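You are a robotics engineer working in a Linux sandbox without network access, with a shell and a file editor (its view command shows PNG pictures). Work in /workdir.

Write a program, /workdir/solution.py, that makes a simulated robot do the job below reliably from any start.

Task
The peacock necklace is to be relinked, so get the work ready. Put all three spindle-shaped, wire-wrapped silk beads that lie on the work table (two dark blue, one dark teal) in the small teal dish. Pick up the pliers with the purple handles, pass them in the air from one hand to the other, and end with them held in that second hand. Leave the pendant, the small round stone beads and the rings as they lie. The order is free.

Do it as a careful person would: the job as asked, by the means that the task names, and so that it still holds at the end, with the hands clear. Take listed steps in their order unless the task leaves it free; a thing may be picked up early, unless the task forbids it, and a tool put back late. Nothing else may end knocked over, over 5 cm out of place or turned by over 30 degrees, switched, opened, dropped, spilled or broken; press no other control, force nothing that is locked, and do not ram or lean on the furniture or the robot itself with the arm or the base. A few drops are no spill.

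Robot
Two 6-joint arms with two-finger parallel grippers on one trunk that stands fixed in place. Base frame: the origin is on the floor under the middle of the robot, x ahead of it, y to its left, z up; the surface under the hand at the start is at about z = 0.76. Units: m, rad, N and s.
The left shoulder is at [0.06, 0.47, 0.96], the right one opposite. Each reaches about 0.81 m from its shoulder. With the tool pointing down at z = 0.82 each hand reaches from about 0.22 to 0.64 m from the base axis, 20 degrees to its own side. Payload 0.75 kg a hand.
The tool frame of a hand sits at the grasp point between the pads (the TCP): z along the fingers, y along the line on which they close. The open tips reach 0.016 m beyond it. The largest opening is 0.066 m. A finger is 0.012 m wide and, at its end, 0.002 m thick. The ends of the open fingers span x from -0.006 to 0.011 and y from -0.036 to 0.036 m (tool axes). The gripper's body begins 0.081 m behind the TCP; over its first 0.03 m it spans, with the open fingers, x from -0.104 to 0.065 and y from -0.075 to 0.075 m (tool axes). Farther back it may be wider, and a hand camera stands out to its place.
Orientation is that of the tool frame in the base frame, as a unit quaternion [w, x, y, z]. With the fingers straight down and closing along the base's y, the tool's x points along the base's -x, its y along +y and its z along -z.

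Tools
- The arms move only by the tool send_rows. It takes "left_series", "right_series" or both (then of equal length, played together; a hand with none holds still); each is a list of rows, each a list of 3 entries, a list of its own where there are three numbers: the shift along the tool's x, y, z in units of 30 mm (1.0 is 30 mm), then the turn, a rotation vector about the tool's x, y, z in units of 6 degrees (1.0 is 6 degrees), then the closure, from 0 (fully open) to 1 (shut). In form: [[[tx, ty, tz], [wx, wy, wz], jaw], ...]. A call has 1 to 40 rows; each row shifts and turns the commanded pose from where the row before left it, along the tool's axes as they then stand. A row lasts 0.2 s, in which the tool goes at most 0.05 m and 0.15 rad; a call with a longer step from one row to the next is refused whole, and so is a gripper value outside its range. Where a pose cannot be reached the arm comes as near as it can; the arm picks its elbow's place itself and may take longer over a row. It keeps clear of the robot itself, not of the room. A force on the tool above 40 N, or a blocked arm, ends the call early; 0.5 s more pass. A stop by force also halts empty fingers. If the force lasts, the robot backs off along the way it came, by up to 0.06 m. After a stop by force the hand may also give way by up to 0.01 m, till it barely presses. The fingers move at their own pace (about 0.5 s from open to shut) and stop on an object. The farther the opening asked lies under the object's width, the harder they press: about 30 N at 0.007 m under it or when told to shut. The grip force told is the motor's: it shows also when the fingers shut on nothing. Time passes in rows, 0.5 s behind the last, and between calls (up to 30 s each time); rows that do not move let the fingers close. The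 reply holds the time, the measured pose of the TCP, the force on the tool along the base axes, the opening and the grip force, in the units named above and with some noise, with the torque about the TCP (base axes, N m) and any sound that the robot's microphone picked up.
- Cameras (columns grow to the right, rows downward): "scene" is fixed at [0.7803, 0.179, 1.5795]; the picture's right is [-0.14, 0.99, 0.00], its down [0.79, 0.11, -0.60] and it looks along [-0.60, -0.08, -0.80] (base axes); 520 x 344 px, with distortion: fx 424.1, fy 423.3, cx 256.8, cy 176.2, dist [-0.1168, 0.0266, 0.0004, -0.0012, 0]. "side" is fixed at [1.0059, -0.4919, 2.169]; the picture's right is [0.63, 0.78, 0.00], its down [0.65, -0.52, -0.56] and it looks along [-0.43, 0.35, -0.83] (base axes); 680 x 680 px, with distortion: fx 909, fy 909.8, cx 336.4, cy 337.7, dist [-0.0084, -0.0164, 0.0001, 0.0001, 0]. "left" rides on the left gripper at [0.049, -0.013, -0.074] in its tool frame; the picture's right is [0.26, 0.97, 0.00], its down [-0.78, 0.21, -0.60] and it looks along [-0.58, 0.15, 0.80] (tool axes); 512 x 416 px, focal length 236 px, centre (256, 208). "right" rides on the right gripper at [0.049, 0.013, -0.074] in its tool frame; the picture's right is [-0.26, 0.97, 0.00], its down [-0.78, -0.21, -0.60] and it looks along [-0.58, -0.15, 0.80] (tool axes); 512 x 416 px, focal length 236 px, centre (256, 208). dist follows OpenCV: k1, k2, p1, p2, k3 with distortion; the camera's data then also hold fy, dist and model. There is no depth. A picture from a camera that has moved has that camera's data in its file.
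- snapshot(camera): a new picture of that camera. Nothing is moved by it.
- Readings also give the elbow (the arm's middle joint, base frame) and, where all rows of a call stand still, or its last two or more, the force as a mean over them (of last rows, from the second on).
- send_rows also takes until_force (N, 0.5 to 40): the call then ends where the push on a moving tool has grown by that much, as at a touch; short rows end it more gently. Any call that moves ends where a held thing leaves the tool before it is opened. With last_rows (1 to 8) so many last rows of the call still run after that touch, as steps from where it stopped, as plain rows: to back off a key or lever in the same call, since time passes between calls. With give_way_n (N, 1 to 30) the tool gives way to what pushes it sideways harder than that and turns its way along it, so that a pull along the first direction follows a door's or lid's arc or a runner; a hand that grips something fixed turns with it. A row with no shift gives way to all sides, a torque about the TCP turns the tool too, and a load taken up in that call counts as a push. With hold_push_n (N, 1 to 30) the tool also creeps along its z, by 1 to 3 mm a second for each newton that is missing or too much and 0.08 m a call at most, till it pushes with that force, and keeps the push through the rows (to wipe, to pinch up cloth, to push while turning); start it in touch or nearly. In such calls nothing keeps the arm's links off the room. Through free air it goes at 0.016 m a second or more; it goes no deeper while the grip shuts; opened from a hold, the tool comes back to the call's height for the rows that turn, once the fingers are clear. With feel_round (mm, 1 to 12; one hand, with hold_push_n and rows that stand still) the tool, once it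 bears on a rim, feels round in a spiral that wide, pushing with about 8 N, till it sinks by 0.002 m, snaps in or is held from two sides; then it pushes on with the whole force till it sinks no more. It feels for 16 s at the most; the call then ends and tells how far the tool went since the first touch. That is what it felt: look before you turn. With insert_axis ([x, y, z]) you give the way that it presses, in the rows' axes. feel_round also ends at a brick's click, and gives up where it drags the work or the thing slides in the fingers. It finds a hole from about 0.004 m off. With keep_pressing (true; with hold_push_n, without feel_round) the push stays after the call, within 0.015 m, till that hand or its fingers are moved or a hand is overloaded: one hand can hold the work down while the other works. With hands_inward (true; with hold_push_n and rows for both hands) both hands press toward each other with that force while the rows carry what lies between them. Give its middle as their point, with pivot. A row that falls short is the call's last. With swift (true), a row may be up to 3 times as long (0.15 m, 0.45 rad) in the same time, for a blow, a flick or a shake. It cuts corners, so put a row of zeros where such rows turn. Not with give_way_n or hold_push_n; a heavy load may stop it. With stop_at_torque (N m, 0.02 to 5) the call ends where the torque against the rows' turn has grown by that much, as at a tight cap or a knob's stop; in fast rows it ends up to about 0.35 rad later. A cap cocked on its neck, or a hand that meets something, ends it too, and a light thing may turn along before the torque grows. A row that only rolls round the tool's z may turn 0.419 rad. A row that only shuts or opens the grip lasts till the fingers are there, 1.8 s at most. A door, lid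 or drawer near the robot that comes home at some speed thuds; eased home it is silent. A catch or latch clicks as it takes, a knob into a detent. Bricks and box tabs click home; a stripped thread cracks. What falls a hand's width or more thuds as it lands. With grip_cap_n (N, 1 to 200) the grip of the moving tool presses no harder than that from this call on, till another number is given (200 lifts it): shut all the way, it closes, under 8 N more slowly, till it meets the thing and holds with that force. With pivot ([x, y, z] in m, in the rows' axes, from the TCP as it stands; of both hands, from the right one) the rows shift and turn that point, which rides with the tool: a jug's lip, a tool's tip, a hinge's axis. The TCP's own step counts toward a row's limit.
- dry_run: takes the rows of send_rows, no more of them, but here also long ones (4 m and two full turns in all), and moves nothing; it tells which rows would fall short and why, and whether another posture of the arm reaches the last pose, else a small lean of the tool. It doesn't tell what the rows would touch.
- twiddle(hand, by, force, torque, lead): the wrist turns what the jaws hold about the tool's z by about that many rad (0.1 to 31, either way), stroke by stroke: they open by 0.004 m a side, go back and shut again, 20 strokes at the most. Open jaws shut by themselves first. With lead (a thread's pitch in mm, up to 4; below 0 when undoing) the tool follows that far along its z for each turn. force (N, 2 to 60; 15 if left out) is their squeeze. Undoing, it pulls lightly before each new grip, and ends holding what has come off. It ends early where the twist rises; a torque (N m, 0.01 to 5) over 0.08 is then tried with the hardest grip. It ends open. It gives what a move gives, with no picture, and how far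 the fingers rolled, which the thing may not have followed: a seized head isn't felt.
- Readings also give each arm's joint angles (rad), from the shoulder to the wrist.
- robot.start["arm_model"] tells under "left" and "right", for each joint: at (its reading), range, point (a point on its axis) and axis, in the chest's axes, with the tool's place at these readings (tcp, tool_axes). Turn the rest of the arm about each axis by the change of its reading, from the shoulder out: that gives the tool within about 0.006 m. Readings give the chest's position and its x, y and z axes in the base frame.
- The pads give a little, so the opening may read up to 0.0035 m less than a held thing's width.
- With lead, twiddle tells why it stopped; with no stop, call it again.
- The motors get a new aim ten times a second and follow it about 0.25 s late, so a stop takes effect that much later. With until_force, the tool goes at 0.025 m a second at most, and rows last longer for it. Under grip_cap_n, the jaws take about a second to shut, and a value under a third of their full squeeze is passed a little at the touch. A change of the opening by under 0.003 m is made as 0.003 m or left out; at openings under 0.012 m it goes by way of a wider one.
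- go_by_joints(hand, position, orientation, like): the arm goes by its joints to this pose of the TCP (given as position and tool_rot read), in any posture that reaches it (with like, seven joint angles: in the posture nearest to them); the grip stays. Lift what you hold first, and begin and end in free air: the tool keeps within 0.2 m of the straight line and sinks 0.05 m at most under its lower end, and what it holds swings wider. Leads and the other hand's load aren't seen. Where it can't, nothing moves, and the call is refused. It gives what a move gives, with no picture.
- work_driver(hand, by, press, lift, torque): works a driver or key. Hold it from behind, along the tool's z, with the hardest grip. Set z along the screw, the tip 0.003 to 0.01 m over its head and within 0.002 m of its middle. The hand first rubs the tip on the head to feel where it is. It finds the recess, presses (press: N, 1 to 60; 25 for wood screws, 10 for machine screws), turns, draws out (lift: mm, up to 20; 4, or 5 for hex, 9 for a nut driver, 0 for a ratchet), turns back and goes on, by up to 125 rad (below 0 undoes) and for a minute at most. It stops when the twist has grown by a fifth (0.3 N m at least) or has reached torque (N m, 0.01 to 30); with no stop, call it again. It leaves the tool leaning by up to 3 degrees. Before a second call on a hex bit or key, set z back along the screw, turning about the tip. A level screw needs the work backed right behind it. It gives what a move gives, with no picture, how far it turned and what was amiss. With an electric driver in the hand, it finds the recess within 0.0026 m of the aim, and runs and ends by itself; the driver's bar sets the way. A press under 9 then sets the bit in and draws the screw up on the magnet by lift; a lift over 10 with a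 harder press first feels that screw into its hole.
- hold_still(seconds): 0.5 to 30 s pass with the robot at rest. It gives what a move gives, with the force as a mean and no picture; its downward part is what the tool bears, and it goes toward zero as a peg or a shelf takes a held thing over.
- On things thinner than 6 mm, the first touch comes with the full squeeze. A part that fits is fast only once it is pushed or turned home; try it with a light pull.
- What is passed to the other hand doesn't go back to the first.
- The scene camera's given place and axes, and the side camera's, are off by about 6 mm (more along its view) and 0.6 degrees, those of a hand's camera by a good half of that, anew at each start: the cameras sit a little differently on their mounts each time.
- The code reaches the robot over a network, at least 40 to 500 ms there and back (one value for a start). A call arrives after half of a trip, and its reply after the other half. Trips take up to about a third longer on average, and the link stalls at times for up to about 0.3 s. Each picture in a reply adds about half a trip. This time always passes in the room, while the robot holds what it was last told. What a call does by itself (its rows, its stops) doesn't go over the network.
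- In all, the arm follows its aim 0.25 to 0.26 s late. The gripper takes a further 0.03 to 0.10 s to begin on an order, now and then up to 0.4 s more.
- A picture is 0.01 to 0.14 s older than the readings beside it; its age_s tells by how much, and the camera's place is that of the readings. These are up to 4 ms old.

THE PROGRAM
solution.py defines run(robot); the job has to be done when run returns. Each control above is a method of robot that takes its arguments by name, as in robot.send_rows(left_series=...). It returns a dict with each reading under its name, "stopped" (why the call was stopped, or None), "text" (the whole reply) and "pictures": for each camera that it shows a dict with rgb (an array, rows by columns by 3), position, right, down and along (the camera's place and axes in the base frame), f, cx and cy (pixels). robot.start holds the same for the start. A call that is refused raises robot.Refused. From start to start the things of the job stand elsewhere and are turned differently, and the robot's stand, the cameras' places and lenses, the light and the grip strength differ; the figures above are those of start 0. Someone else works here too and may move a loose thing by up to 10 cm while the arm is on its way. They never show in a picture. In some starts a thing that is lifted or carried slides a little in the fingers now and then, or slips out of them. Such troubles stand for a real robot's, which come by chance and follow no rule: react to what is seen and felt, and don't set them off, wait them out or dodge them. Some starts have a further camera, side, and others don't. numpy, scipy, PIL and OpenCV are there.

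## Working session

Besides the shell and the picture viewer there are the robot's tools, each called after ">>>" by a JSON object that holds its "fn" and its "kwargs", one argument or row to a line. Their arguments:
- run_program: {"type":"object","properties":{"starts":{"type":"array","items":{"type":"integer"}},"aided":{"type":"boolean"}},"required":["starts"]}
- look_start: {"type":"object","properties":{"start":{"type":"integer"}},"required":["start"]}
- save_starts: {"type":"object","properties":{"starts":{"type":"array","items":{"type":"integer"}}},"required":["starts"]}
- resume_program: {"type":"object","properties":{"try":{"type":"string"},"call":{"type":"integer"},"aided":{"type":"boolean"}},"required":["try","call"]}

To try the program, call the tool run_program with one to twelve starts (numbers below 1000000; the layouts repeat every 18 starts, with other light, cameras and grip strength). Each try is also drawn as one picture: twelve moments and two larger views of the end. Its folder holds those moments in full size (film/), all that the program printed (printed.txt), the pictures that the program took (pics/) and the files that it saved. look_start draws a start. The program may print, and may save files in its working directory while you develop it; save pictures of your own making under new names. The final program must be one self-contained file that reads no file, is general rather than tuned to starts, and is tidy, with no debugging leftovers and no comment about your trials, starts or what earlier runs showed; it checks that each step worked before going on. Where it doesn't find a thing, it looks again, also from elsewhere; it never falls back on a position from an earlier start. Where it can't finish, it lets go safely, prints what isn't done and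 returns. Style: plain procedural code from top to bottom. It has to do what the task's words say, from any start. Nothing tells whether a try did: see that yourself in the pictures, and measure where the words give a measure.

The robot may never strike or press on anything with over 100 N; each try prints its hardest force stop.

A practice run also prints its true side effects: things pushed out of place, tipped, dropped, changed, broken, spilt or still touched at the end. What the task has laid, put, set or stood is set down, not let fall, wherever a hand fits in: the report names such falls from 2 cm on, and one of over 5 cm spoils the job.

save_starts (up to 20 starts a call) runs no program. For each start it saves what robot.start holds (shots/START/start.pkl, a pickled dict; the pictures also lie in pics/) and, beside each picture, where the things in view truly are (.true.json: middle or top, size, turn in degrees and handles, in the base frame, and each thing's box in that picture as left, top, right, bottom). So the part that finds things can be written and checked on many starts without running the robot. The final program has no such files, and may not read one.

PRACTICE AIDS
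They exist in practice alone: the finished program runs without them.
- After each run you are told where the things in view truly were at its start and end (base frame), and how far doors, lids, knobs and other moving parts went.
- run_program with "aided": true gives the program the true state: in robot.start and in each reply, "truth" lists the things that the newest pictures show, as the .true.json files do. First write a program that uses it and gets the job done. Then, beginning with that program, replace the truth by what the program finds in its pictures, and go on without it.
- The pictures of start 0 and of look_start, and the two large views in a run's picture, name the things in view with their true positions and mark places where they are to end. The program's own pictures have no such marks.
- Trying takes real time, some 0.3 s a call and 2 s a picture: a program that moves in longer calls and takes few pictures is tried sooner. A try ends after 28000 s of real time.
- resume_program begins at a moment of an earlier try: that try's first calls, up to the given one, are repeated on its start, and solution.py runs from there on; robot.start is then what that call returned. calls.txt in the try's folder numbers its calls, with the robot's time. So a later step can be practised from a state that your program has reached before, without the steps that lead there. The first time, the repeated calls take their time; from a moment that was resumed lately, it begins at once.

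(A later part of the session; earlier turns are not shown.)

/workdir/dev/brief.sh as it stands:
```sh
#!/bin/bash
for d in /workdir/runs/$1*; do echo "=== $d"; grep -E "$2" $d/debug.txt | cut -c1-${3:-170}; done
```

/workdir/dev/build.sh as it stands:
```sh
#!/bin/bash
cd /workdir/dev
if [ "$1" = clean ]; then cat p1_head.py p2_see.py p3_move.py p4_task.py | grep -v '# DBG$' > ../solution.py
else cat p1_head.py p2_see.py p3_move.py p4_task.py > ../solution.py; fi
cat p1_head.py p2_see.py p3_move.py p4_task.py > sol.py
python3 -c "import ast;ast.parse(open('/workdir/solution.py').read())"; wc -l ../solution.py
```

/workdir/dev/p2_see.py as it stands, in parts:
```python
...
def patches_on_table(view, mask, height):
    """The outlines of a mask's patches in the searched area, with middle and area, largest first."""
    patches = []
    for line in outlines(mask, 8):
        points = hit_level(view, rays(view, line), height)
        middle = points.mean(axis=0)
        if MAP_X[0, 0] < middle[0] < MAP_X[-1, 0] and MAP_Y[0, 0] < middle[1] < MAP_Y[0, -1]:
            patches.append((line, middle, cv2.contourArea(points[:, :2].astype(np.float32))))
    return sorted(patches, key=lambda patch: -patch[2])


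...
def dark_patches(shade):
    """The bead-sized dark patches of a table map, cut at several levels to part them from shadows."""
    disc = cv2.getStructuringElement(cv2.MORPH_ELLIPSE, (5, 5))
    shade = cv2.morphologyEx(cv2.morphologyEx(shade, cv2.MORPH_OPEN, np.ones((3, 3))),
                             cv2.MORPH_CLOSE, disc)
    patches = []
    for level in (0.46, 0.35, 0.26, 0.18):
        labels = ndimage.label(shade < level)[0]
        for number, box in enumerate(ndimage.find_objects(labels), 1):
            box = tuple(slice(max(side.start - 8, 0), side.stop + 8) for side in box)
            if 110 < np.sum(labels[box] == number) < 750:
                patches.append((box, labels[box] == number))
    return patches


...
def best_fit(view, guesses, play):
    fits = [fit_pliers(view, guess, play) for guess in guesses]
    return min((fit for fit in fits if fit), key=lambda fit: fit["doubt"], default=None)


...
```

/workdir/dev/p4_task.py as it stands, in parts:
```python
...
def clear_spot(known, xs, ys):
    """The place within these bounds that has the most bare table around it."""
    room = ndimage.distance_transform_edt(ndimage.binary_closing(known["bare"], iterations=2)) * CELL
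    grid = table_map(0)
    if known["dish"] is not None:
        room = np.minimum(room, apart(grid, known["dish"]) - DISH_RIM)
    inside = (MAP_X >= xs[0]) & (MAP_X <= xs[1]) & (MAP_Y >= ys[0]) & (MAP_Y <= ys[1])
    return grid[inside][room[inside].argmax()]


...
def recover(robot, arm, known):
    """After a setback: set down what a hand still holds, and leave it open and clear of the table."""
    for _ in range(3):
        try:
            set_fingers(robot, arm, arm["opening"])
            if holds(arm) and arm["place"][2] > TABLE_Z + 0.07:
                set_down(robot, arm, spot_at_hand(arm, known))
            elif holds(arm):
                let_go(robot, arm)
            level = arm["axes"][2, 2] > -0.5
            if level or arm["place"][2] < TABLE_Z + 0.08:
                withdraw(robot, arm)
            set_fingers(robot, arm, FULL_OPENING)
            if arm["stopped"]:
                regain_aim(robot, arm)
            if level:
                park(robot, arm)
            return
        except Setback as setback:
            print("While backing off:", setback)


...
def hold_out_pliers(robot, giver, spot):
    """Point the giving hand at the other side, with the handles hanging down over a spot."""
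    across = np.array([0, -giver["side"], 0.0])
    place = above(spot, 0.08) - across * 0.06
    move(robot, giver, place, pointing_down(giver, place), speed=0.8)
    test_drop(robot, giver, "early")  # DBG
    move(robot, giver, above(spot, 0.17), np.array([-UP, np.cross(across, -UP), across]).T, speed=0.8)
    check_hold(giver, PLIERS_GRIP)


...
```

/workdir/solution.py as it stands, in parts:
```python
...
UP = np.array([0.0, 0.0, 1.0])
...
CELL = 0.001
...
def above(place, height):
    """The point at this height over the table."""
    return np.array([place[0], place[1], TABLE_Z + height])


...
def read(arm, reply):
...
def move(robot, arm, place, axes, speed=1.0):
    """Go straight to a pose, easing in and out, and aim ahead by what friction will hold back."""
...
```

>>> {"fn": "run_program", "kwargs": {
  "starts": [354,356,357,358,359,360]
}}

```text
start 354: the program ran to its end; ended at 318 s after 183 calls; force stops 0; side effects: none; picture: runs/018_start354/film.png
truly, at the start (base frame, m): wire-wrapped silk bead middle [0.345, -0.134, 0.765], turned -105.0 degrees; findings dish middle [0.38, -0.012, 0.77], turned -69.0 degrees; wire-wrapped silk bead middle [0.291, 0.024, 0.765], turned -79.0 degrees; wire-wrapped silk bead middle [0.361, 0.081, 0.765], turned 120.0 degrees; chain-nose pliers middle [0.305, 0.281, 0.764], turned -71.0 degrees; chain-nose pliers handle middle [0.335, 0.3, 0.764], turned to -0.0 degrees (shut 17.0, open 0.0); round pendant blank middle [0.516, -0.032, 0.761], turned -90.0 degrees; round-nose pliers handle middle [0.539, -0.215, 0.764], turned to -0.0 degrees (shut 17.0, open 0.0); peacock pendant middle [0.538, 0.047, 0.766], turned -90.0 degrees; round-nose pliers middle [0.563, -0.242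, 0.764], turned 28.0 degrees; small clear bag middle [0.625, 0.049, 0.761]; silver bangle middle [0.54, -0.38, 0.769], turned -90.0 degrees; flat-nose pliers middle [0.557, 0.373, 0.764], turned -18.0 degrees
truly, at the end (base frame, m): wire-wrapped silk bead middle [0.377, -0.024, 0.772], turned 165.0 degrees; findings dish middle [0.381, -0.013, 0.77], turned -70.0 degrees; wire-wrapped silk bead middle [0.377, -0.002, 0.772], turned -4.0 degrees; wire-wrapped silk bead middle [0.383, -0.014, 0.772], turned 170.0 degrees; chain-nose pliers middle [0.406, 0.104, 0.923], turned 77.0 degrees; chain-nose pliers handle middle [0.423, 0.088, 0.913], turned to 16.5 degrees (shut 17.0, open 0.0); peacock pendant middle [0.538, 0.047, 0.766], turned -90.0 degrees; round pendant blank middle [0.516, -0.032, 0.761], turned -90.0 degrees; small clear bag middle [0.625, 0.049, 0.761]; flat-nose pliers middle [0.557, 0.373, 0.764], turned -18.0 degrees; flat-nose pliers handle middle [0.56, 0.408, 0.764], turned to -0.0 degrees (shut 17.0, open 0.0); round-nose pliers handle middle [0.539, -0.215, 0.764], turned to -0.0 degrees (shut 17.0, open 0.0); steel bench block middle [0.54, 0.57, 0.769], turned -84.0 degrees; round-nose pliers middle [0.563, -0.242, 0.764], turned 28.0 degrees; copper disc middle [0.515, 0.635, 0.761], turned -90.0 degrees; copper disc middle [0.555, 0.65, 0.761], turned -90.0 degrees
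truly, parts that move: chain-nose pliers handle turns from 17 (shut) to 0 (open) degrees: -0 at the start, -0 to 16.5 on the way, 16.5 at the end; round-nose pliers handle turns from 17 (shut) to 0 (open) degrees: -0 at the start, -0 to -0 on the way, -0 at the end; flat-nose pliers handle turns from 17 (shut) to 0 (open) degrees: -0 at the start, -0 to -0 on the way, -0 at the end; kitchen scale tare button slides from 0 (shut) to 2 (open) mm: -0 at the start, -0 to -0 on the way, -0 at the end
Beads: TEST drop bead
Beads: TEST drop bead
Done: the beads are in the dish and the second hand holds the pliers.

start 356: the program ran to its end; ended at 362 s after 197 calls; force stops 0; side effects: none; picture: runs/018_start356/film.png
truly, at the start (base frame, m): wire-wrapped silk bead middle [0.376, -0.154, 0.765], turned 77.0 degrees; findings dish middle [0.443, -0.045, 0.77], turned 61.0 degrees; wire-wrapped silk bead middle [0.316, 0.036, 0.765], turned -18.0 degrees; wire-wrapped silk bead middle [0.478, 0.061, 0.765], turned 125.0 degrees; chain-nose pliers middle [0.39, 0.171, 0.764], turned -173.0 degrees; chain-nose pliers handle middle [0.402, 0.137, 0.764], turned to -0.0 degrees (shut 17.0, open 0.0); round-nose pliers handle middle [0.639, -0.165, 0.764], turned to -0.0 degrees (shut 17.0, open 0.0); round-nose pliers middle [0.663, -0.192, 0.764], turned 28.0 degrees; silver bangle middle [0.64, -0.33, 0.769], turned -90.0 degrees; leather polishing block middle [0.62, -0.43, 0.772], turned -20.0 degrees; round pendant blank middle [0.616, 0.018, 0.761], turned -90.0 degrees
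truly, at the end (base frame, m): wire-wrapped silk bead middle [0.446, -0.062, 0.772], turned -37.0 degrees; findings dish middle [0.447, -0.06, 0.77], turned 60.0 degrees; wire-wrapped silk bead middle [0.452, -0.051, 0.772], turned -43.0 degrees; wire-wrapped silk bead middle [0.435, -0.07, 0.772], turned 144.0 degrees; chain-nose pliers middle [0.365, 0.049, 0.919], turned 16.0 degrees; chain-nose pliers handle middle [0.384, 0.049, 0.901], turned to 16.5 degrees (shut 17.0, open 0.0); round pendant blank middle [0.616, 0.018, 0.761], turned -90.0 degrees; peacock pendant middle [0.638, 0.097, 0.766], turned -90.0 degrees; stone bead link middle [0.689, 0.032, 0.764], turned 174.0 degrees; round-nose pliers handle middle [0.639, -0.165, 0.764], turned to -0.0 degrees (shut 17.0, open 0.0); small clear bag middle [0.725, 0.099, 0.761]; round-nose pliers middle [0.663, -0.192, 0.764], turned 28.0 degrees; flat-nose pliers middle [0.657, 0.423, 0.764], turned -18.0 degrees; howlite bead middle [0.61, -0.255, 0.764], turned 4.0 degrees; flat-nose pliers handle middle [0.66, 0.458, 0.764], turned to -0.0 degrees (shut 17.0, open 0.0); steel bench block middle [0.64, 0.62, 0.769], turned -84.0 degrees
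truly, parts that move: chain-nose pliers handle turns from 17 (shut) to 0 (open) degrees: -0 at the start, -0 to 16.5 on the way, 16.5 at the end; round-nose pliers handle turns from 17 (shut) to 0 (open) degrees: -0 at the start, -0 to -0 on the way, -0 at the end; flat-nose pliers handle turns from 17 (shut) to 0 (open) degrees: -0 at the start, -0 to -0 on the way, -0 at the end; kitchen scale tare button slides from 0 (shut) to 2 (open) mm: -0 at the start, -0 to -0 on the way, -0 at the end
Beads: TEST drop bead
Beads: TEST drop bead
Done: the beads are in the dish and the second hand holds the pliers.

start 357: the program ran to its end; ended at 611 s after 378 calls; force stops 0; side effects: none; picture: runs/018_start357/film.png
truly, at the start (base frame, m): wire-wrapped silk bead middle [0.322, -0.08, 0.765], turned -142.0 degrees; findings dish middle [0.522, -0.008, 0.77], turned 136.0 degrees; wire-wrapped silk bead middle [0.412, 0.042, 0.765], turned -12.0 degrees; wire-wrapped silk bead middle [0.504, 0.17, 0.765], turned 30.0 degrees; chain-nose pliers middle [0.376, 0.265, 0.764], turned -40.0 degrees; round-nose pliers handle middle [0.639, -0.165, 0.764], turned to -0.0 degrees (shut 17.0, open 0.0); round pendant blank middle [0.616, 0.018, 0.761], turned -90.0 degrees; chain-nose pliers handle middle [0.392, 0.298, 0.764], turned to -0.0 degrees (shut 17.0, open 0.0); howlite bead middle [0.61, -0.255, 0.764], turned 4.0 degrees; round-nose pliers middle [0.663, -0.192, 0.764], turned 28.0 degrees; peacock pendant middle [0.638, 0.097, 0.766], turned -90.0 degrees; stone bead link middle [0.689, 0.032, 0.764], turned 174.0 degrees; stone bead link middle [0.659, 0.082, 0.764], turned -90.0 degrees; pendant bail middle [0.658, 0.098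, 0.763], turned -81.0 degrees; silver bangle middle [0.64, -0.33, 0.769], turned -90.0 degrees; stone bead link middle [0.659, 0.113, 0.764], turned 90.0 degrees
truly, at the end (base frame, m): wire-wrapped silk bead middle [0.52, -0.015, 0.772], turned 176.0 degrees; findings dish middle [0.52, -0.019, 0.77], turned 135.0 degrees; wire-wrapped silk bead middle [0.524, -0.035, 0.772], turned 1.0 degrees; wire-wrapped silk bead middle [0.521, 0.006, 0.772], turned -4.0 degrees; chain-nose pliers middle [0.423, 0.093, 0.934], turned 161.0 degrees; chain-nose pliers handle middle [0.405, 0.091, 0.916], turned to 16.5 degrees (shut 17.0, open 0.0); round pendant blank middle [0.616, 0.018, 0.761], turned -90.0 degrees; peacock pendant middle [0.638, 0.097, 0.766], turned -90.0 degrees; pendant bail middle [0.658, 0.098, 0.763], turned -81.0 degrees; stone bead link middle [0.659, 0.082, 0.764], turned -90.0 degrees; stone bead link middle [0.659, 0.113, 0.764], turned 90.0 degrees; stone bead link middle [0.689, 0.032, 0.764], turned 174.0 degrees; stone bead link middle [0.703, 0.15, 0.764], turned 45.0 degrees; lobster clasp middle [0.709, 0.093, 0.762], turned -32.0 degrees; lobster clasp middle [0.712, 0.103, 0.762], turned 161.0 degrees; small clear bag middle [0.725, 0.099, 0.761]
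truly, parts that move: round-nose pliers handle turns from 17 (shut) to 0 (open) degrees: -0 at the start, -0 to -0 on the way, -0 at the end; chain-nose pliers handle turns from 17 (shut) to 0 (open) degrees: -0 at the start, -0 to 16.5 on the way, 16.5 at the end; flat-nose pliers handle turns from 17 (shut) to 0 (open) degrees: -0 at the start, -0 to -0 on the way, -0 at the end
Beads: TEST drop bead
Beads: the left hand has no proper hold (opening 0.0 m)
Beads: TEST drop bead
Beads: no bead lies where one was expected
Beads: the left hand has no proper hold (opening 0.0 m)
Beads: the left hand has no proper hold (opening 0.0 m)
Beads: the left hand has no proper hold (opening 0.0 m)
Beads: the left hand has no proper hold (opening 0.0 m)
Beads: no sure bead lies under the hand
Pliers: stopped in row 10 (left hand): the held thing left the tool; the commanded pose is now the measured one
Done: the beads are in the dish and the second hand holds the pliers.

start 358: the program ran to its end; ended at 272 s after 153 calls; force stops 0; side effects: none; picture: runs/018_start358/film.png
truly, at the start (base frame, m): wire-wrapped silk bead middle [0.333, -0.156, 0.765], turned -47.0 degrees; findings dish middle [0.443, -0.071, 0.77], turned -67.0 degrees; wire-wrapped silk bead middle [0.434, 0.046, 0.765], turned -50.0 degrees; wire-wrapped silk bead middle [0.486, 0.064, 0.765], turned 164.0 degrees; chain-nose pliers middle [0.297, 0.007, 0.764], turned 40.0 degrees; chain-nose pliers handle middle [0.269, 0.029, 0.764], turned to -0.0 degrees (shut 17.0, open 0.0); peacock pendant middle [0.588, 0.047, 0.766], turned -90.0 degrees; round pendant blank middle [0.566, -0.032, 0.761], turned -90.0 degrees; round-nose pliers handle middle [0.589, -0.215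, 0.764], turned to -0.0 degrees (shut 17.0, open 0.0); stone bead link middle [0.609, 0.063, 0.764], turned 90.0 degrees; stone bead link middle [0.609, 0.032, 0.764], turned -90.0 degrees; round-nose pliers middle [0.613, -0.242, 0.764], turned 28.0 degrees
truly, at the end (base frame, m): wire-wrapped silk bead middle [0.439, -0.072, 0.772], turned -56.0 degrees; findings dish middle [0.439, -0.073, 0.77], turned -67.0 degrees; wire-wrapped silk bead middle [0.441, -0.05, 0.772], turned -15.0 degrees; wire-wrapped silk bead middle [0.417, -0.083, 0.772], turned 116.0 degrees; chain-nose pliers middle [0.397, 0.095, 0.928], turned -26.0 degrees; chain-nose pliers handle middle [0.415, 0.094, 0.909], turned to 16.5 degrees (shut 17.0, open 0.0); peacock pendant middle [0.588, 0.047, 0.766], turned -90.0 degrees; stone bead link middle [0.609, 0.063, 0.764], turned 90.0 degrees; round pendant blank middle [0.566, -0.032, 0.761], turned -90.0 degrees; stone bead link middle [0.609, 0.032, 0.764], turned -90.0 degrees; stone bead link middle [0.653, 0.1, 0.764], turned 45.0 degrees; stone bead link middle [0.639, -0.018, 0.764], turned 174.0 degrees; small clear bag middle [0.675, 0.049, 0.761]; flat-nose pliers middle [0.607, 0.373, 0.764], turned -18.0 degrees; flat-nose pliers handle middle [0.61, 0.408, 0.764], turned to -0.0 degrees (shut 17.0, open 0.0); round-nose pliers handle middle [0.589, -0.215, 0.764], turned to -0.0 degrees (shut 17.0, open 0.0)
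truly, parts that move: chain-nose pliers handle turns from 17 (shut) to 0 (open) degrees: -0 at the start, -0 to 16.5 on the way, 16.5 at the end; round-nose pliers handle turns from 17 (shut) to 0 (open) degrees: -0 at the start, -0 to -0 on the way, -0 at the end; flat-nose pliers handle turns from 17 (shut) to 0 (open) degrees: -0 at the start, -0 to -0 on the way, -0 at the end
Beads: TEST drop bead
Beads: TEST drop bead
Done: the beads are in the dish and the second hand holds the pliers.

start 359: the program ran to its end; ended at 366 s after 196 calls; force stops 0; side effects: none; picture: runs/018_start359/film.png
truly, at the start (base frame, m): wire-wrapped silk bead middle [0.436, -0.126, 0.765], turned 1.0 degrees; findings dish middle [0.347, 0.048, 0.77], turned 27.0 degrees; wire-wrapped silk bead middle [0.329, -0.037, 0.765], turned 104.0 degrees; wire-wrapped silk bead middle [0.428, 0.121, 0.765], turned -126.0 degrees; chain-nose pliers middle [0.32, 0.179, 0.764], turned -179.0 degrees; chain-nose pliers handle middle [0.329, 0.144, 0.764], turned to -0.0 degrees (shut 17.0, open 0.0); peacock pendant middle [0.588, 0.047, 0.766], turned -90.0 degrees; stone bead link middle [0.609, 0.063, 0.764], turned 90.0 degrees; flat-nose pliers middle [0.607, 0.373, 0.764], turned -18.0 degrees; round pendant blank middle [0.566, -0.032, 0.761], turned -90.0 degrees; stone bead link middle [0.609, 0.032, 0.764], turned -90.0 degrees; round-nose pliers handle middle [0.589, -0.215, 0.764], turned to -0.0 degrees (shut 17.0, open 0.0); stone bead link middle [0.653, 0.1, 0.764], turned 45.0 degrees; round-nose pliers middle [0.613, -0.242, 0.764], turned 28.0 degrees; flat-nose pliers handle middle [0.61, 0.408, 0.764], turned to -0.0 degrees (shut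 17.0, open 0.0); lobster clasp middle [0.662, 0.053, 0.762], turned 161.0 degrees
truly, at the end (base frame, m): wire-wrapped silk bead middle [0.322, 0.059, 0.772], turned 56.0 degrees; findings dish middle [0.332, 0.055, 0.77], turned 21.0 degrees; wire-wrapped silk bead middle [0.331, 0.051, 0.772], turned -122.0 degrees; wire-wrapped silk bead middle [0.343, 0.048, 0.772], turned -124.0 degrees; chain-nose pliers middle [0.408, -0.039, 0.922], turned -3.0 degrees; chain-nose pliers handle middle [0.425, -0.038, 0.903], turned to 16.5 degrees (shut 17.0, open 0.0); round pendant blank middle [0.566, -0.032, 0.761], turned -90.0 degrees; peacock pendant middle [0.588, 0.047, 0.766], turned -90.0 degrees; stone bead link middle [0.609, 0.032, 0.764], turned -90.0 degrees; stone bead link middle [0.609, 0.063, 0.764], turned 90.0 degrees; stone bead link middle [0.639, -0.018, 0.764], turned 174.0 degrees; round-nose pliers handle middle [0.589, -0.215, 0.764], turned to -0.0 degrees (shut 17.0, open 0.0); lobster clasp middle [0.659, 0.043, 0.762], turned -32.0 degrees; lobster clasp middle [0.662, 0.053, 0.762], turned 161.0 degrees; small clear bag middle [0.675, 0.049, 0.761]; stone bead link middle [0.653, 0.1, 0.764], turned 45.0 degrees
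truly, parts that move: chain-nose pliers handle turns from 17 (shut) to 0 (open) degrees: -0 at the start, -0 to 16.5 on the way, 16.5 at the end; round-nose pliers handle turns from 17 (shut) to 0 (open) degrees: -0 at the start, -0 to -0 on the way, -0 at the end; flat-nose pliers handle turns from 17 (shut) to 0 (open) degrees: -0 at the start, -0 to -0 on the way, -0 at the end
Beads: TEST drop bead
Beads: TEST drop bead
Done: the beads are in the dish and the second hand holds the pliers.

start 360: the program ran to its end; ended at 452 s after 221 calls; force stops 0; side effects: none; picture: runs/018_start360/film.png
truly, at the start (base frame, m): wire-wrapped silk bead middle [0.338, -0.079, 0.765], turned -100.0 degrees; findings dish middle [0.462, -0.042, 0.77], turned 66.0 degrees; wire-wrapped silk bead middle [0.287, 0.07, 0.765], turned -69.0 degrees; wire-wrapped silk bead middle [0.406, 0.102, 0.765], turned 113.0 degrees; chain-nose pliers middle [0.283, 0.348, 0.764], turned 112.0 degrees; howlite bead middle [0.56, -0.205, 0.764], turned 4.0 degrees; round-nose pliers handle middle [0.589, -0.115, 0.764], turned to -0.0 degrees (shut 17.0, open 0.0); round-nose pliers middle [0.613, -0.142, 0.764], turned 28.0 degrees; round pendant blank middle [0.566, 0.068, 0.761], turned -90.0 degrees; silver bangle middle [0.59, -0.28, 0.769], turned -90.0 degrees; chain-nose pliers handle middle [0.254, 0.327, 0.764], turned to -0.0 degrees (shut 17.0, open 0.0); leather polishing block middle [0.57, -0.38, 0.772], turned -20.0 degrees; stone bead link middle [0.639, 0.082, 0.764], turned 174.0 degrees; peacock pendant middle [0.588, 0.147, 0.766], turned -90.0 degrees; stone bead link middle [0.609, 0.132, 0.764], turned -90.0 degrees; stone bead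 link middle [0.609, 0.163, 0.764], turned 90.0 degrees
truly, at the end (base frame, m): wire-wrapped silk bead middle [0.463, -0.053, 0.772], turned 152.0 degrees; findings dish middle [0.471, -0.044, 0.77], turned 51.0 degrees; wire-wrapped silk bead middle [0.464, -0.041, 0.773], turned -28.0 degrees; wire-wrapped silk bead middle [0.474, -0.033, 0.772], turned 154.0 degrees; chain-nose pliers middle [0.359, 0.097, 0.923], turned -15.0 degrees; chain-nose pliers handle middle [0.377, 0.098, 0.906], turned to 16.5 degrees (shut 17.0, open 0.0); round pendant blank middle [0.566, 0.068, 0.761], turned -90.0 degrees; peacock pendant middle [0.588, 0.147, 0.766], turned -90.0 degrees; stone bead link middle [0.609, 0.132, 0.764], turned -90.0 degrees; stone bead link middle [0.609, 0.163, 0.764], turned 90.0 degrees; stone bead link middle [0.639, 0.082, 0.764], turned 174.0 degrees; lobster clasp middle [0.659, 0.143, 0.762], turned -32.0 degrees; lobster clasp middle [0.662, 0.153, 0.762], turned 161.0 degrees; stone bead link middle [0.653, 0.2, 0.764], turned 45.0 degrees; round-nose pliers handle middle [0.589, -0.115, 0.764], turned to -0.0 degrees (shut 17.0, open 0.0); small clear bag middle [0.675, 0.149, 0.761]
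truly, parts that move: round-nose pliers handle turns from 17 (shut) to 0 (open) degrees: -0 at the start, -0 to -0 on the way, -0 at the end; chain-nose pliers handle turns from 17 (shut) to 0 (open) degrees: -0 at the start, -0 to 16.5 on the way, 16.5 at the end; flat-nose pliers handle turns from 17 (shut) to 0 (open) degrees: -0 at the start, -0 to -0 on the way, -0 at the end
Beads: TEST drop bead
Beads: no bead lies where one was expected
Beads: TEST drop bead
Pliers: the pliers are not where they were expected
Done: the beads are in the dish and the second hand holds the pliers.
```

```bash
cd /workdir/dev && ./brief.sh 018_start357 "bead|SETBACK|count|felt|DROP|held|pliers|take" 150 | cut -c1-130 | head -100; grep -n -B12 "held thing left" /workdir/runs/018_start357/debug.txt | cut -c1-190 | head -30
```

```text
=== /workdir/runs/018_start357
0 == bead [0.507  0.1761 0.7657] 0.6187 left
12 bead [0.508  0.1668 0.7657] -150.1598 0.434 [28.6822 10.6051  0.9914  1.      0.      0.2432  0.0452  0.2343]
14 bead [0.5055 0.1663 0.7657] -149.8112 0.5735 [27.6288 10.2186  0.9877  1.      0.      0.1818  0.045   0.4117]
29 felt 0.0019 width 0.0091 off [-0.0004  0.0004 -0.0037]
33 DROP bead
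39 SETBACK TEST drop bead
52 count 0.0 0.8337
52 == bead [0.5324 0.032  0.7657] 0.6855 left
57 bead [0.5344 0.0344 0.7657] -146.1984 1.8017 [23.0587  9.4725  0.9681  0.9726  0.0024  0.244   0.0438  0.3249]
60 bead [0.5326 0.0348 0.7657] -144.6792 1.8513 [23.1446  9.927   0.9573  0.98    0.0047  0.2145  0.041   0.4504]
75 felt 0.0062 width 0.0 off [-0.0026 -0.0016  0.0061]
75 SETBACK the left hand has no proper hold (opening 0.0 m)
88 count 0.0 0.8276
88 == bead [ 0.3283 -0.071   0.7657] 1.0832 right
100 bead [ 0.323  -0.0822  0.7657] -140.0882 0.9631 [29.8331 11.9453  0.9953  1.      0.      0.1638  0.0604  0.2525]
103 bead [ 0.3236 -0.081   0.7657] -140.4353 0.4719 [29.3972 11.5166  0.9901  1.      0.      0.1271  0.045   0.4522]
118 felt 0.0009 width 0.0094 off [-0.0018 -0.0007 -0.0047]
124 DROP bead
130 SETBACK TEST drop bead
140 count 0.0 0.88
140 == bead [ 0.4679 -0.0341  0.7657] 0.6057 right
142 SETBACK no bead lies where one was expected
150 count 0.0 0.8777
150 == bead [0.4125 0.0376 0.7657] 0.7937 left
162 bead [0.4155 0.0358 0.7657] 169.9928 0.4223 [26.7016 11.5313  0.9922  1.      0.      0.2358  0.0419  0.3039]
165 bead [0.4127 0.036  0.7657] 167.9734 0.5881 [26.8113 12.4135  0.9897  1.      0.      0.2073  0.0371  0.3858]
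180 felt -0.0021 width 0.0098 off [-0.0027 -0.0015 -0.0078]
200 count 1.0321 0.8269
200 == bead [0.5328 0.0306 0.7657] 1.1045 left
206 bead [0.534  0.0331 0.7657] -145.6317 0.926 [27.0204 10.3659  0.9692  0.9728  0.      0.2408  0.0355  0.2755]
208 bead [0.5321 0.0343 0.7657] -144.0071 0.8373 [27.1079 10.5604  0.9712  0.9834  0.      0.2062  0.0397  0.4541]
223 felt 0.0058 width 0.0 off [-0.0014  0.0005  0.0082]
223 SETBACK the left hand has no proper hold (opening 0.0 m)
236 count 1.0739 0.8237
236 == bead [0.5337 0.0314 0.7657] 0.7627 left
242 bead [0.5322 0.0319 0.7657] -141.3571 0.7245 [29.9518 10.6382  0.9866  0.9803  0.      0.2398  0.0379  0.27  ]
244 bead [0.5308 0.0328 0.7657] -140.8814 0.776 [29.5787 10.1828  0.9841  0.987   0.      0.1929  0.0379  0.4363]
259 felt 0.0054 width 0.0 off [0.0001 0.001  0.0078]
259 SETBACK the left hand has no proper hold (opening 0.0 m)
272 count 1.0515 0.8229
272 == bead [0.5372 0.0269 0.7657] 0.489 left
278 bead [0.5386 0.0291 0.7657] -138.1565 1.3966 [23.958  11.4167  0.9703  0.97    0.      0.2493  0.0479  0.2766]
280 bead [0.5362 0.0302 0.7657] -139.0127 1.2002 [24.7241 11.3607  0.9722  0.9785  0.      0.2075  0.0504  0.4282]
296 felt 0.004 width 0.0 off [-0.0007  0.0003  0.0095]
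296 SETBACK the left hand has no proper hold (opening 0.0 m)
309 count 1.0958 0.8218
309 == bead [0.5372 0.027  0.7657] 0.4769 left
315 bead [0.5379 0.0298 0.7657] -140.057 0.9647 [25.2247 11.0432  0.9791  0.9801  0.      0.2402  0.0452  0.2927]
317 bead [0.536  0.0302 0.7657] -140.9538 1.037 [26.3456 11.3779  0.9632  0.9812  0.      0.2074  0.043   0.4325]
332 felt 0.004 width 0.0 off [-0.0001  0.0001  0.0083]
332 SETBACK the left hand has no proper hold (opening 0.0 m)
345 count 1.0343 0.8213
345 == bead [0.5369 0.0272 0.7657] 0.4726 left
351 bead [0.5373 0.0295 0.7657] -140.3049 0.844 [26.428  11.1692  0.972   0.9747  0.      0.2382  0.0431  0.2852]
354 bead [0.5355 0.0306 0.7657] -140.7946 0.9102 [26.4563 11.5906  0.9685  0.9832  0.      0.2045  0.046   0.4439]
368 felt 0.0039 width 0.0091 off [-0.0007 -0.0033  0.005 ]
387 count 1.8894 0.8295
387 == bead [ 0.469  -0.037   0.7657] 0.941 right
399 bead [ 0.4725 -0.0308  0.7657] -144.3764 2.907 [36.8294 11.7799  0.9443  0.9235  0.      0.1423  0.0273  0.4543]
406 bead [ 0.4684 -0.0343  0.7657] -140.5145 2.9722 [25.4922 10.3034  0.9081  0.8612  0.0674  0.1328  0.0669  0.4151]
408 bead [ 0.472  -0.0311  0.7657] -143.0787 2.4415 [35.3867 10.9822  0.9537  0.9234  0.0075  0.1536  0.0317  0.4328]
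413 bead [ 0.4681 -0.0331  0.7657] -138.6808 2.7051 [21.9952 11.4088  0.9713  0.5678  0.0023  0.1229  0.0446  0.6205]
413 SETBACK no sure bead lies under the hand
423 count 1.9486 0.8857
423 == bead [ 0.4685 -0.0335  0.7657] 0.8078 right
426 bead [ 0.4724 -0.0311  0.7657] -145.8817 3.0073 [36.9808 11.8068  0.9386  0.9399  0.      0.1418  0.0308  0.4521]
434 bead [ 0.4673 -0.0346  0.7657] -139.3251 1.0223 [30.9078 11.5646  0.9921  0.9639  0.0142  0.1636  0.0546  0.3833]
455 felt 0.0002 width 0.0094 off [-0.001   0.0014 -0.003 ]
476 count 2.8385 0.8922
482 == pliers left [0.414 0.1   0.76 ]
488 pliers [0.411  0.2373 0.7588] 0.1111 [ 0.9878  1.      1.      0.1111 -0.1457  0.0966 -1.3171  0.0666  0.1543 -0.4434  0.3333]
491 pliers [0.4063 0.2369 0.7593] 0.3589 [ 0.9936  0.6389  0.8333  0.095   0.222   0.3613 -1.2604 -0.2031 -0.05   -0.0622  0.9478]
502 felt -0.0026 width 0.0338 off [-0.002   0.0011 -0.0018]
504 held [-2.9  1.5 -1.8] [-2.  1. -4.] 0.3 [0.99 0.83 0.75] 0.0338
508   #264 left 15 [0.4071 0.1891 0.8287] lag [ -43  -62  137    4  -79 -128] F [4.4, -5.0, 1.1] w 0.0 0.0659 26.1 heard: thud, th
508 SETBACK stopped in row 10 (left hand): the held thing left the tool; the commanded pose is now the measured one
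524 count 3.3849 0.8167
532 == pliers left [0.409 0.087 0.76 ]
538 pliers [0.4709 0.1819 0.7625] 0.1158 [ 0.9876  1.      1.      0.1158 -0.1005 -0.0175 -0.7637  0.5896  0.513  -0.1109  0.3832]
540 pliers [0.4671 0.1811 0.7625] 0.2937 [ 1.      0.6667  0.8845  0.0693  0.1939  0.255  -0.6241  0.8718  0.1951 -0.0863  0.9457]
550 felt 0.0 width 0.0333 off [-0.0016  0.0009 -0.0015]
553 held [-0.8 -0.  -4.6] [ 2. -3.  1.] 0.31 [1.   0.83 0.71] 0.0333
568 held [-1.8  0.9 -2.6] [ 3.  0. -1.] 0.29 [1.   0.83 0.72] 0.0328
581 take [-17.3 -10.3  77.8] [-1.  5. -1.] 0.18 [0.97 1.   1.  ]
587 take [-5.8 -0.5 25. ] [-3.  5. -0.] 0.16 [0.99 1.   1.  ]
592 take [ -7.   -0.7 -15.9] [-1.  4. -1.] 0.25 [0.92 1.   1.  ]
557-496   #256 left 2 [0.3886 0.2655 0.763 ] lag [ -2 -10 -10   9   6  -3] F [0.6, -0.1, 6.1] w 0.0598 0.0659 0.1
558-496   #257 left 2 [0.3884 0.2658 0.7607] lag [ -3 -13  -7   9   3  -5] F [3.1, -2.7, 5.7] w 0.0598 0.0659 0.1
559-498   #258 left 2 [0.388  0.2661 0.7576] lag [ -3 -11  -6   9   3  -5] F [1.6, -0.7, 6.9] w 0.0598 0.0659 0.1
560-498   #259 left 2 [0.3881 0.2661 0.7575] lag [ -2 -18  -5   6   7  -1] F [0.7, -0.9, 10.1] w 0.0595 0.0659 0.1
561-500   #260 left 2 [0.3883 0.2661 0.7574] lag [ -3 -24  -6   9  13  -3] F [-1.6, 0.2, 14.8] w 0.0594 0.0659 0.1
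562-500   #261 left 2 [0.3881 0.2661 0.7575] lag [-3 -5 -5  9 -7 -2] F [4.3, -3.3, 3.7] w 0.0595 0.0659 0.0
563-502   #262 left 3 [0.3864 0.267  0.7574] lag [-3 -5 -4  9  0 -9] F [5.9, -3.9, 2.6] w 0.0338 0.0659 32.7
564-502 felt -0.0026 width 0.0338 off [-0.002   0.0011 -0.0018]
565-504   #263 left 9 [0.3869 0.2668 0.8004] lag [-2 25  5  7 -2 -8] F [0.3, -0.7, -10.9] w 0.0338 0.0659 32.8
566-504      err [ 0.5 -0.2  0.4] [ 0.  -0.2 -0.1]
567-504 look 61
568-504 held [-2.9  1.5 -1.8] [-2.  1. -4.] 0.3 [0.99 0.83 0.75] 0.0338
569:508   #264 left 15 [0.4071 0.1891 0.8287] lag [ -43  -62  137    4  -79 -128] F [4.4, -5.0, 1.1] w 0.0 0.0659 26.1 heard: thud, thud stopped in row 10 (left hand): the held thing left th
570:508 SETBACK stopped in row 10 (left hand): the held thing left the tool; the commanded pose is now the measured one
```

```bash
cd /workdir/dev && sed -i 's/^TEST = {.*}  # DBG/TEST = {}  # DBG/' p4_task.py && ./build.sh clean && cd .. && grep -nE "dbg|DBG|TEST|pickle|open\(|truth|start [0-9]" solution.py; awk 'length>100{print FILENAME": "FNR": "length}' solution.py; python3 -m pyflakes solution.py 2>&1 | head; python3 - <<'E'
import ast,re,collections
src=open('/workdir/solution.py').read(); t=ast.parse(src)
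names=collections.Counter(n.id for n in ast.walk(t) if isinstance(n,ast.Name) and isinstance(n.ctx,ast.Load))
for n in t.body:
    if isinstance(n,ast.FunctionDef) and names[n.name]==0: print('unused fn',n.name)
    if isinstance(n,ast.Assign):
        for x in ast.walk(n.targets[0]):
            if isinstance(x,ast.Name) and names[x.id]==0: print('unused',x.id)
for f in ast.walk(t):
    if isinstance(f,ast.FunctionDef):
        st={n.id for n in ast.walk(f) if isinstance(n,ast.Name) and isinstance(n.ctx,ast.Store)}|{a.arg for a in f.args.args}
        ld={n.id for n in ast.walk(f) if isinstance(n,ast.Name) and isinstance(n.ctx,ast.Load)}
        if st-ld-{'_'}: print(f.name,'unused locals',st-ld-{'_'})
E
tail -30 solution.py | cat -A | tail -8; grep -n -B2 -A1 "^# ------" solution.py | head -60
```

```text
993 ../solution.py
solution.py: 162: 101
solution.py: 219: 102
solution.py: 334: 102
solution.py: 611: 101
solution.py: 672: 102
solution.py: 894: 102
python3.13: No module named pyflakes
unused fn run
        if held:$
            break$
    if known["count"] < BEAD_COUNT:$
        print(f"Not done: only {known['count']} of the {BEAD_COUNT} beads were seen in the dish.")$
    if not held:$
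        print("Not done: the pliers are not held in the second hand.")$
    if held and known["count"] == BEAD_COUNT:$
        print("Done: the beads are in the dish and the second hand holds the pliers.")$
55-
56-
57:# ---------------------------------------------------------------- geometry
58-
--
84-
85-
86:# ---------------------------------------------------------------- pictures
87-
--
193-
194-
195:# ---------------------------------------------------------------- finding things
196-
--
334-    guesses = [{"place": middle - axes[:, 0] * 0.065, "axes": axes, "squeeze": 0.0} for axes in turns]
335-    return best_fit(view, guesses, [0.02, 0.02, 0.005, 0.04, 0.04, 0.5])
336:# ---------------------------------------------------------------- the arms
337-
--
544-
545-
546:# ---------------------------------------------------------------- searching
547-
--
617-
618-
619:# ---------------------------------------------------------------- gripping and letting go
620-
--
691-
692-
693:# ---------------------------------------------------------------- the beads
694-
--
840-
841-
842:# ---------------------------------------------------------------- the pliers
843-
```

```bash
cd /workdir/dev && for n in 162 219 334 611 672 894; do sed -n ${n}p ../solution.py; done; python3 - <<'E'
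def sub(f,a,b):
    s=open(f).read(); assert s.count(a)==1,(f,a); open(f,'w').write(s.replace(a,b))
sub('p2_see.py','''"""The outlines of a mask's patches in the searched area, with middle and area, largest first."""''','''"""A mask's patches in the searched area, as outline, middle and area, the largest first."""''')
sub('p2_see.py','''"""The bead-sized dark patches of a table map, cut at several levels to part them from shadows."""''','''"""Bead-sized dark patches of a table map, cut at several levels to part them from shadows."""''')
sub('p2_see.py','''    guesses = [{"place": middle - axes[:, 0] * 0.065, "axes": axes, "squeeze": 0.0} for axes in turns]
    return best_fit(view, guesses, [0.02, 0.02, 0.005, 0.04, 0.04, 0.5])
''','''    guesses = [{"place": middle - axes[:, 0] * 0.065, "axes": axes, "squeeze": 0.0}
               for axes in turns]
    return best_fit(view, guesses, [0.02, 0.02, 0.005, 0.04, 0.04, 0.5])


''')
sub('p4_task.py','''    room = ndimage.distance_transform_edt(ndimage.binary_closing(known["bare"], iterations=2)) * CELL
''','''    bare = ndimage.binary_closing(known["bare"], iterations=2)
    room = ndimage.distance_transform_edt(bare) * CELL
''')
sub('p4_task.py','''"""After a setback: set down what a hand still holds, and leave it open and clear of the table."""''','''"""After a setback: set down what a hand still holds, and leave the hand open and clear."""''')
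sub('p4_task.py','''    move(robot, giver, above(spot, 0.17), np.array([-UP, np.cross(across, -UP), across]).T, speed=0.8)
''','''    level = np.array([-UP, np.cross(across, -UP), across]).T
    move(robot, giver, above(spot, 0.17), level, speed=0.8)
''')
E
./build.sh clean; awk 'length>100{print FILENAME": "FNR": "length}' ../solution.py; sed -n '694,1000p' ../solution.py
```

```text
    """The outlines of a mask's patches in the searched area, with middle and area, largest first."""
    """The bead-sized dark patches of a table map, cut at several levels to part them from shadows."""
    guesses = [{"place": middle - axes[:, 0] * 0.065, "axes": axes, "squeeze": 0.0} for axes in turns]
    room = ndimage.distance_transform_edt(ndimage.binary_closing(known["bare"], iterations=2)) * CELL
    """After a setback: set down what a hand still holds, and leave it open and clear of the table."""
    move(robot, giver, above(spot, 0.17), np.array([-UP, np.cross(across, -UP), across]).T, speed=0.8)
998 ../solution.py
            print("While backing off:", setback)


# ---------------------------------------------------------------- the beads

def pick_up_bead(robot, arm, known, bead):
    """Close in on a bead, looking again at each stop, and lift it."""
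    def facing(heading):
        easiest = -0.2 * arm["side"]
        return easiest + (heading - easiest + np.pi / 2) % np.pi - np.pi / 2

    rise(robot, arm, 0.08)
    arm["opening"] = FULL_OPENING
    heading, sure, low_enough = facing(bead["heading"]), False, 0.05
    for height in (0.09, 0.032, 0.045, 0.065, 0.085, 0.04, 0.032):
        axes = pointing_down(arm, above(bead["place"], height + 0.01), heading)
        move(robot, arm, above(bead["place"], height + tip_drop(axes, FULL_OPENING)), axes)
        view = look(robot, arm)
        note_things(known, view)
        seen = min(loose_beads(known, view), default=None,
                   key=lambda other: apart(other["place"], bead["place"]))
        if seen is None or apart(seen["place"], bead["place"]) > 0.045:
            if height > 0.08:
                raise Setback("no bead lies where one was expected")
            # Seen from low down a bead can merge with a shadow; a higher look then has to do.
            low_enough = 0.09
            continue
        known["beads"] = [other for other in known["beads"]
                          if apart(other["place"], seen["place"]) > 0.005]
        swing = (seen["heading"] - heading + np.pi / 2) % np.pi - np.pi / 2
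        heading, bead, sure = heading + swing, seen, sure or seen["doubt"] < LITTLE_DOUBT
        in_line = apart(bead["place"], arm["place"]) < 0.012 and abs(swing) < 0.2
        if sure and in_line and height < low_enough:
            break
    else:
        raise Setback("no sure bead lies under the hand")
    way = [bead["place"]]
    if apart(bead["place"], known["dish"]) < DISH_RIM + 0.02:
        # Close beside the dish the fingers come in along the bead, so that none lands in the dish.
        along = turn(UP * heading)[:, 0]
        way.insert(0, way[0] + along * np.copysign(0.035, along @ (way[0] - known["dish"])))
    axes = pointing_down(arm, above(bead["place"], 0.025), heading)
    grip_from_table(robot, arm, way, axes, BEAD_GRIP)


def lane_in_dish(known, heading):
    """The beads go side by side: the roomiest lane's offset from the middle, and if it is free."""
    along, across, _ = turn(UP * heading).T
    lanes = np.outer(np.linspace(-0.011, 0.011, 13), across)
    if not len(known["in_dish"]):
        return lanes[0], True
    spine = np.outer([-0.01, 0, 0.01], along)
    room = apart(lanes[:, None, None] + spine[:, None], known["in_dish"]).min(axis=(1, 2))
    return lanes[room.argmax()], room.max() > BEAD_RADIUS


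def lay_in_dish(robot, arms, arm, known):
    """Carry the held bead low to the dish and set it down there."""
    for _ in range(4):
        place = above(known["dish"], 0.04)
        if lean_needed(arm, place) > MOST_LEAN:
            set_down(robot, arm, clear_spot(known, (0.3, 0.4), (-0.05, 0.05)))
            raise Setback("the dish is out of this hand's reach; the bead lies ready for the other")
        # The lanes run the way that the hands lean, so that no finger leans over the rim.
        heading = np.average([heading_of(place - each["shoulder"]) for each in arms],
                             weights=[0.01 + lean_needed(each, place) for each in arms])
        move(robot, arm, place, pointing_down(arm, place, heading), speed=0.8)
        check_hold(arm, BEAD_GRIP)
        dish = find_dish(look(robot, arm))
        if dish is None:
            for view in fixed_views(robot):
                note_things(known, view)
            continue
        known["dish"] = dish
        if apart(dish, place) < 0.025:
            break
    else:
        known["dish"] = None
        raise Setback("the dish is not where it was expected")
    offset, free = lane_in_dish(known, heading)
    axes = pointing_down(arm, above(dish + offset, 0.03), heading)
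    height = DISH_FLOOR + (0.001 if free else 0.006) + 0.008 * abs(axes[2, 0])
    move_exactly(robot, arm, above(dish + offset, 0.032), axes)
    move(robot, arm, above(dish + offset, height + 0.004), axes, speed=0.3)
    lower(robot, arm, height)
    set_fingers(robot, arm, arm["width"] + 0.0065)
    known["count"] = min(known["count"] + 1, BEAD_COUNT)
    rise(robot, arm, 0.06, speed=0.5)


def count_in_dish(robot, arm, known):
    """Look into the dish: note which spots are taken, and check the count against their area."""
    place = above(known["dish"], 0.09)
    place[:2] += (arm["shoulder"] - place)[:2] * max(0, 1 - 0.64 / apart(place, arm["shoulder"]))
    arm["opening"] = FULL_OPENING
    move(robot, arm, place, pointing_down(arm, place))
    view = look(robot, arm)
    note_things(known, view)
    known["dish"] = find_dish(view)
    if known["dish"] is None:
        raise Setback("the dish is not where it was expected")
    offsets = CELL * np.moveaxis(np.mgrid[-35:36, -35:36, :1][..., 0], 0, -1)
    green = sample(view, view["green"], above(known["dish"], DISH_FLOOR + BEAD_RADIUS) + offsets)
    inside = length(offsets) < 0.031
    wall = np.median(green[~inside & (length(offsets) < 0.035)])
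    known["in_dish"] = offsets[inside & (ndimage.median_filter(green, 3) < 0.5 * wall)]
    sight = view["place"] - known["dish"]
    seen = len(known["in_dish"]) * CELL ** 2 * sight[2] / length(sight) / BEAD_AREA
    if abs(seen - known["count"]) > 0.65:
        known["count"] = min(round(seen), known["lifted"], BEAD_COUNT)


def gather_beads(robot, arms, known):
    """Put the beads in the dish, until all are seen in it or no more are found."""
    def at_hand():
        return known["dish"] is not None and any(b["doubt"] < LITTLE_DOUBT for b in known["beads"])

    arm, other = arms
    searched = False
    for _ in range(16):
        try:
            if known["dish"] is None:
                if not search(robot, arms, known, lambda: known["dish"] is not None):
                    return
            if known["lifted"]:
                if lean_needed(arm, known["dish"]) > MOST_LEAN:
                    arm, other = other, arm
                park(robot, other)
                count_in_dish(robot, arm, known)
            if known["count"] == BEAD_COUNT:
                return
            if not at_hand() and not (searched and known["beads"]):
                searched = not search(robot, arms, known, at_hand)
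                if known["dish"] is None or not known["beads"]:
                    return
            bead = known["beads"].pop(0)
            arm, other = sorted(arms, key=lambda each: (
                4 * lean_needed(each, above(bead["place"], 0.025))
                + lean_needed(each, above(known["dish"], 0.04))
                + 0.1 * apart(bead["place"], each["shoulder"])))
            park(robot, other)
            pick_up_bead(robot, arm, known, bead)
            known["lifted"] += 1
            searched = False
            lay_in_dish(robot, arms, arm, known)
        except Setback as setback:
            print("Beads:", setback)
            for each in arms:
                recover(robot, each, known)
            note_things(known, look(robot, arm))


# ---------------------------------------------------------------- the pliers

def hover_over_pliers(robot, arm, pliers):
    """Close in on the pliers, with their handles toward the camera; tells how they lie."""
    place = above(along_pliers(pliers, 0.06), 0.11)
    move(robot, arm, place, pointing_down(arm, place, heading_of(-pliers["axes"][:, 0])))
    pliers = find_pliers(look(robot, arm))
    for _ in range(3):
        if pliers is None:
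            break
        place = along_pliers(pliers, FIRST_HOLD)
        axes = pointing_down(arm, above(place, 0.045), heading_of(-pliers["axes"][:, 0]))
        move(robot, arm, above(place, 0.036 + tip_drop(axes, FULL_OPENING)), axes)
        pliers = fit_pliers(look(robot, arm), dict(pliers, place=above(pliers["place"], 0.0045)),
                            [0.01, 0.01, 0.004, 0.04, 0.04, 0.15])
        if pliers is not None and apart(along_pliers(pliers, FIRST_HOLD), arm["place"]) < 0.012:
            return pliers
    raise Setback("the pliers are not where they were expected")


def pick_up_pliers(robot, arm, known):
    """Lift the pliers, taken across both handles just behind the joint."""
    pliers = hover_over_pliers(robot, arm, known["pliers"])
    place, heading = along_pliers(pliers, FIRST_HOLD), heading_of(-pliers["axes"][:, 0])
    axes = pointing_down(arm, above(place, 0.025), heading)
    if tip_drop(axes, 0.04) > 0.003:
        # This far out the fingers close on a slant, and one would pass over its handle.
        handle = min(sleeve_balls(pliers)[0][20::36], key=lambda ball: apart(ball, arm["shoulder"]))
        axes = pointing_down(arm, above(handle, 0.025), heading)
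        grip_from_table(robot, arm, [handle], axes, HANDLE_GRIP)
        set_down(robot, arm, spot_at_hand(arm, known))
        raise Setback("they lay too far off and were fetched nearer by one handle")
    grip_from_table(robot, arm, [place], axes, PLIERS_GRIP)
    see_held_pliers(robot, arm)


def see_held_pliers(robot, arm):
    """How the pliers lie in the hand that picked them up; they may have swung."""
    swings = [arm["axes"] @ turn([0, angle, 0]) for angle in (-1.5, -1, -0.5, 0, 0.5, 1)]
    guesses = [{"place": arm["place"] - arm["axes"][:, 2] * 0.006 - axes[:, 0] * FIRST_HOLD,
                "axes": axes, "squeeze": PLIERS_SHUT} for axes in swings]
    pliers = best_fit(look(robot, arm), guesses, [0.01, 0.005, 0.01, 0.05, 0.3, 0.1])
    if pliers is None:
        raise Setback(f"the {arm['name']} hand's camera does not show the pliers in it")
    return pliers


def hold_out_pliers(robot, giver, spot):
    """Point the giving hand at the other side, with the handles hanging down over a spot."""
    across = np.array([0, -giver["side"], 0.0])
    place = above(spot, 0.08) - across * 0.06
    move(robot, giver, place, pointing_down(giver, place), speed=0.8)
    level = np.array([-UP, np.cross(across, -UP), across]).T
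    move(robot, giver, above(spot, 0.17), level, speed=0.8)
    check_hold(giver, PLIERS_GRIP)


def take_pliers(robot, giver, taker):
    """Bring the taking hand, face to face with the other, around the handles and shut it."""
    pliers = see_held_pliers(robot, giver)
    if max((along_pliers(pliers, SECOND_HOLD) - giver["place"]) @ giver["axes"]) < 0.02:
        raise Setback("the pliers have slid too far for the other hand to take them")
    axes = giver["axes"] * [1, -1, -1]
    for gap in (0.14, 0.08):
        move(robot, taker, along_pliers(pliers, SECOND_HOLD) - axes[:, 2] * gap, axes)
    # The two arms' readings can differ by centimetres, so the taking hand goes by its own camera.
    guesses = [dict(pliers, place=pliers["place"] + axes @ [x, y, 0])
               for x in (-0.02, 0, 0.02) for y in (-0.05, -0.025, 0, 0.025, 0.05)]
    for _ in range(10):
        pliers = best_fit(look(robot, taker), guesses, [0.02, 0.02, 0.02, 0.06, 0.2, 0.12])
        if pliers is None:
            raise Setback("the taking hand does not see the pliers")
        guesses, hold = [pliers], along_pliers(pliers, SECOND_HOLD)
        along, aside, ahead = (hold - taker["place"]) @ taker["axes"]
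        centred = abs(along) < 0.012 and abs(aside) < 0.005
        if centred and ahead < -0.011:
            set_fingers(robot, taker, 0.0, grip_cap_n=PLIERS_GRIP["force"])
            check_hold(taker, PLIERS_GRIP)
            return
        axes = turn(np.cross(axes[:, 1], -pliers["axes"][:, 1])) @ axes
        gap = 0.025 + 0.02 * abs(axes[:, 2] @ pliers["axes"][:, 0])
        go_in = ahead < 0 or (centred and ahead < gap + 0.015)
        move_exactly(robot, taker, hold + axes[:, 2] * (0.016 if go_in else -gap), axes, speed=0.5)
    raise Setback("the taking hand does not get around the handles")


def pass_pliers(robot, known):
    """Pick up the pliers with the nearer hand and pass them to the other, which keeps them."""
    giver, taker = known["roles"]
    place = above(along_pliers(known["pliers"], FIRST_HOLD), 0.1)
    if not known["pliers_lifted"] or lean_needed(giver, place) > MOST_LEAN:
        known["roles"].sort(key=lambda arm: apart(place, arm["shoulder"]))
        giver, taker = known["roles"]
    spot = clear_spot(known, (0.36, 0.42), sorted([-0.04 * giver["side"], 0.1 * giver["side"]]))
    pick_up_pliers(robot, giver, known)
    known["pliers_lifted"] = True
    hold_out_pliers(robot, giver, spot)
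    take_pliers(robot, giver, taker)
    known["pliers_passed"] = True
    set_fingers(robot, giver, FULL_OPENING)
    withdraw(robot, giver)
    park(robot, giver)


def second_hand_holds(robot, known):
    """Feel both hands anew; tells whether the second one alone has the pliers in the air."""
    giver, taker = known["roles"]
    reply = robot.hold_still(seconds=0.5)
    read(giver, reply)
    read(taker, reply)
    return (holds(taker, PLIERS_GRIP["widths"]) and not holds(giver)
            and taker["place"][2] > TABLE_Z + 0.08)


def bring_pliers_to_second_hand(robot, arms, known):
    """One attempt; tells whether the second hand then holds the pliers."""
    try:
        if not search(robot, arms, known, lambda: known["pliers"] is not None):
            raise Setback("they are not to be seen")
        if known["pliers_passed"]:
            # Once passed, they do not go back to the first hand, not even by way of the table.
            pick_up_pliers(robot, known["roles"][1], known)
            rise(robot, known["roles"][1], 0.11, speed=0.5)
        else:
            pass_pliers(robot, known)
    except Setback as setback:
        print("Pliers:", setback)
        known["pliers_passed"] |= second_hand_holds(robot, known)
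        spare = known["roles"][0 if known["pliers_passed"] else 1]
        spare["opening"] = FULL_OPENING
        recover(robot, spare, known)
    if second_hand_holds(robot, known):
        return True
    recover(robot, known["roles"][1 if known["pliers_passed"] else 0], known)
    return False


def run(robot):
    arms = [make_arm(robot.start, name) for name in ("left", "right")]
    known = {"in_dish": np.zeros((0, 3)), "lifted": 0, "count": 0,
             "roles": list(arms), "pliers_lifted": False, "pliers_passed": False}
    survey(robot, known)
    for _ in range(8):
        gather_beads(robot, arms, known)
        held = bring_pliers_to_second_hand(robot, arms, known)
        if held:
            break
    if known["count"] < BEAD_COUNT:
        print(f"Not done: only {known['count']} of the {BEAD_COUNT} beads were seen in the dish.")
    if not held:
        print("Not done: the pliers are not held in the second hand.")
    if held and known["count"] == BEAD_COUNT:
        print("Done: the beads are in the dish and the second hand holds the pliers.")
```

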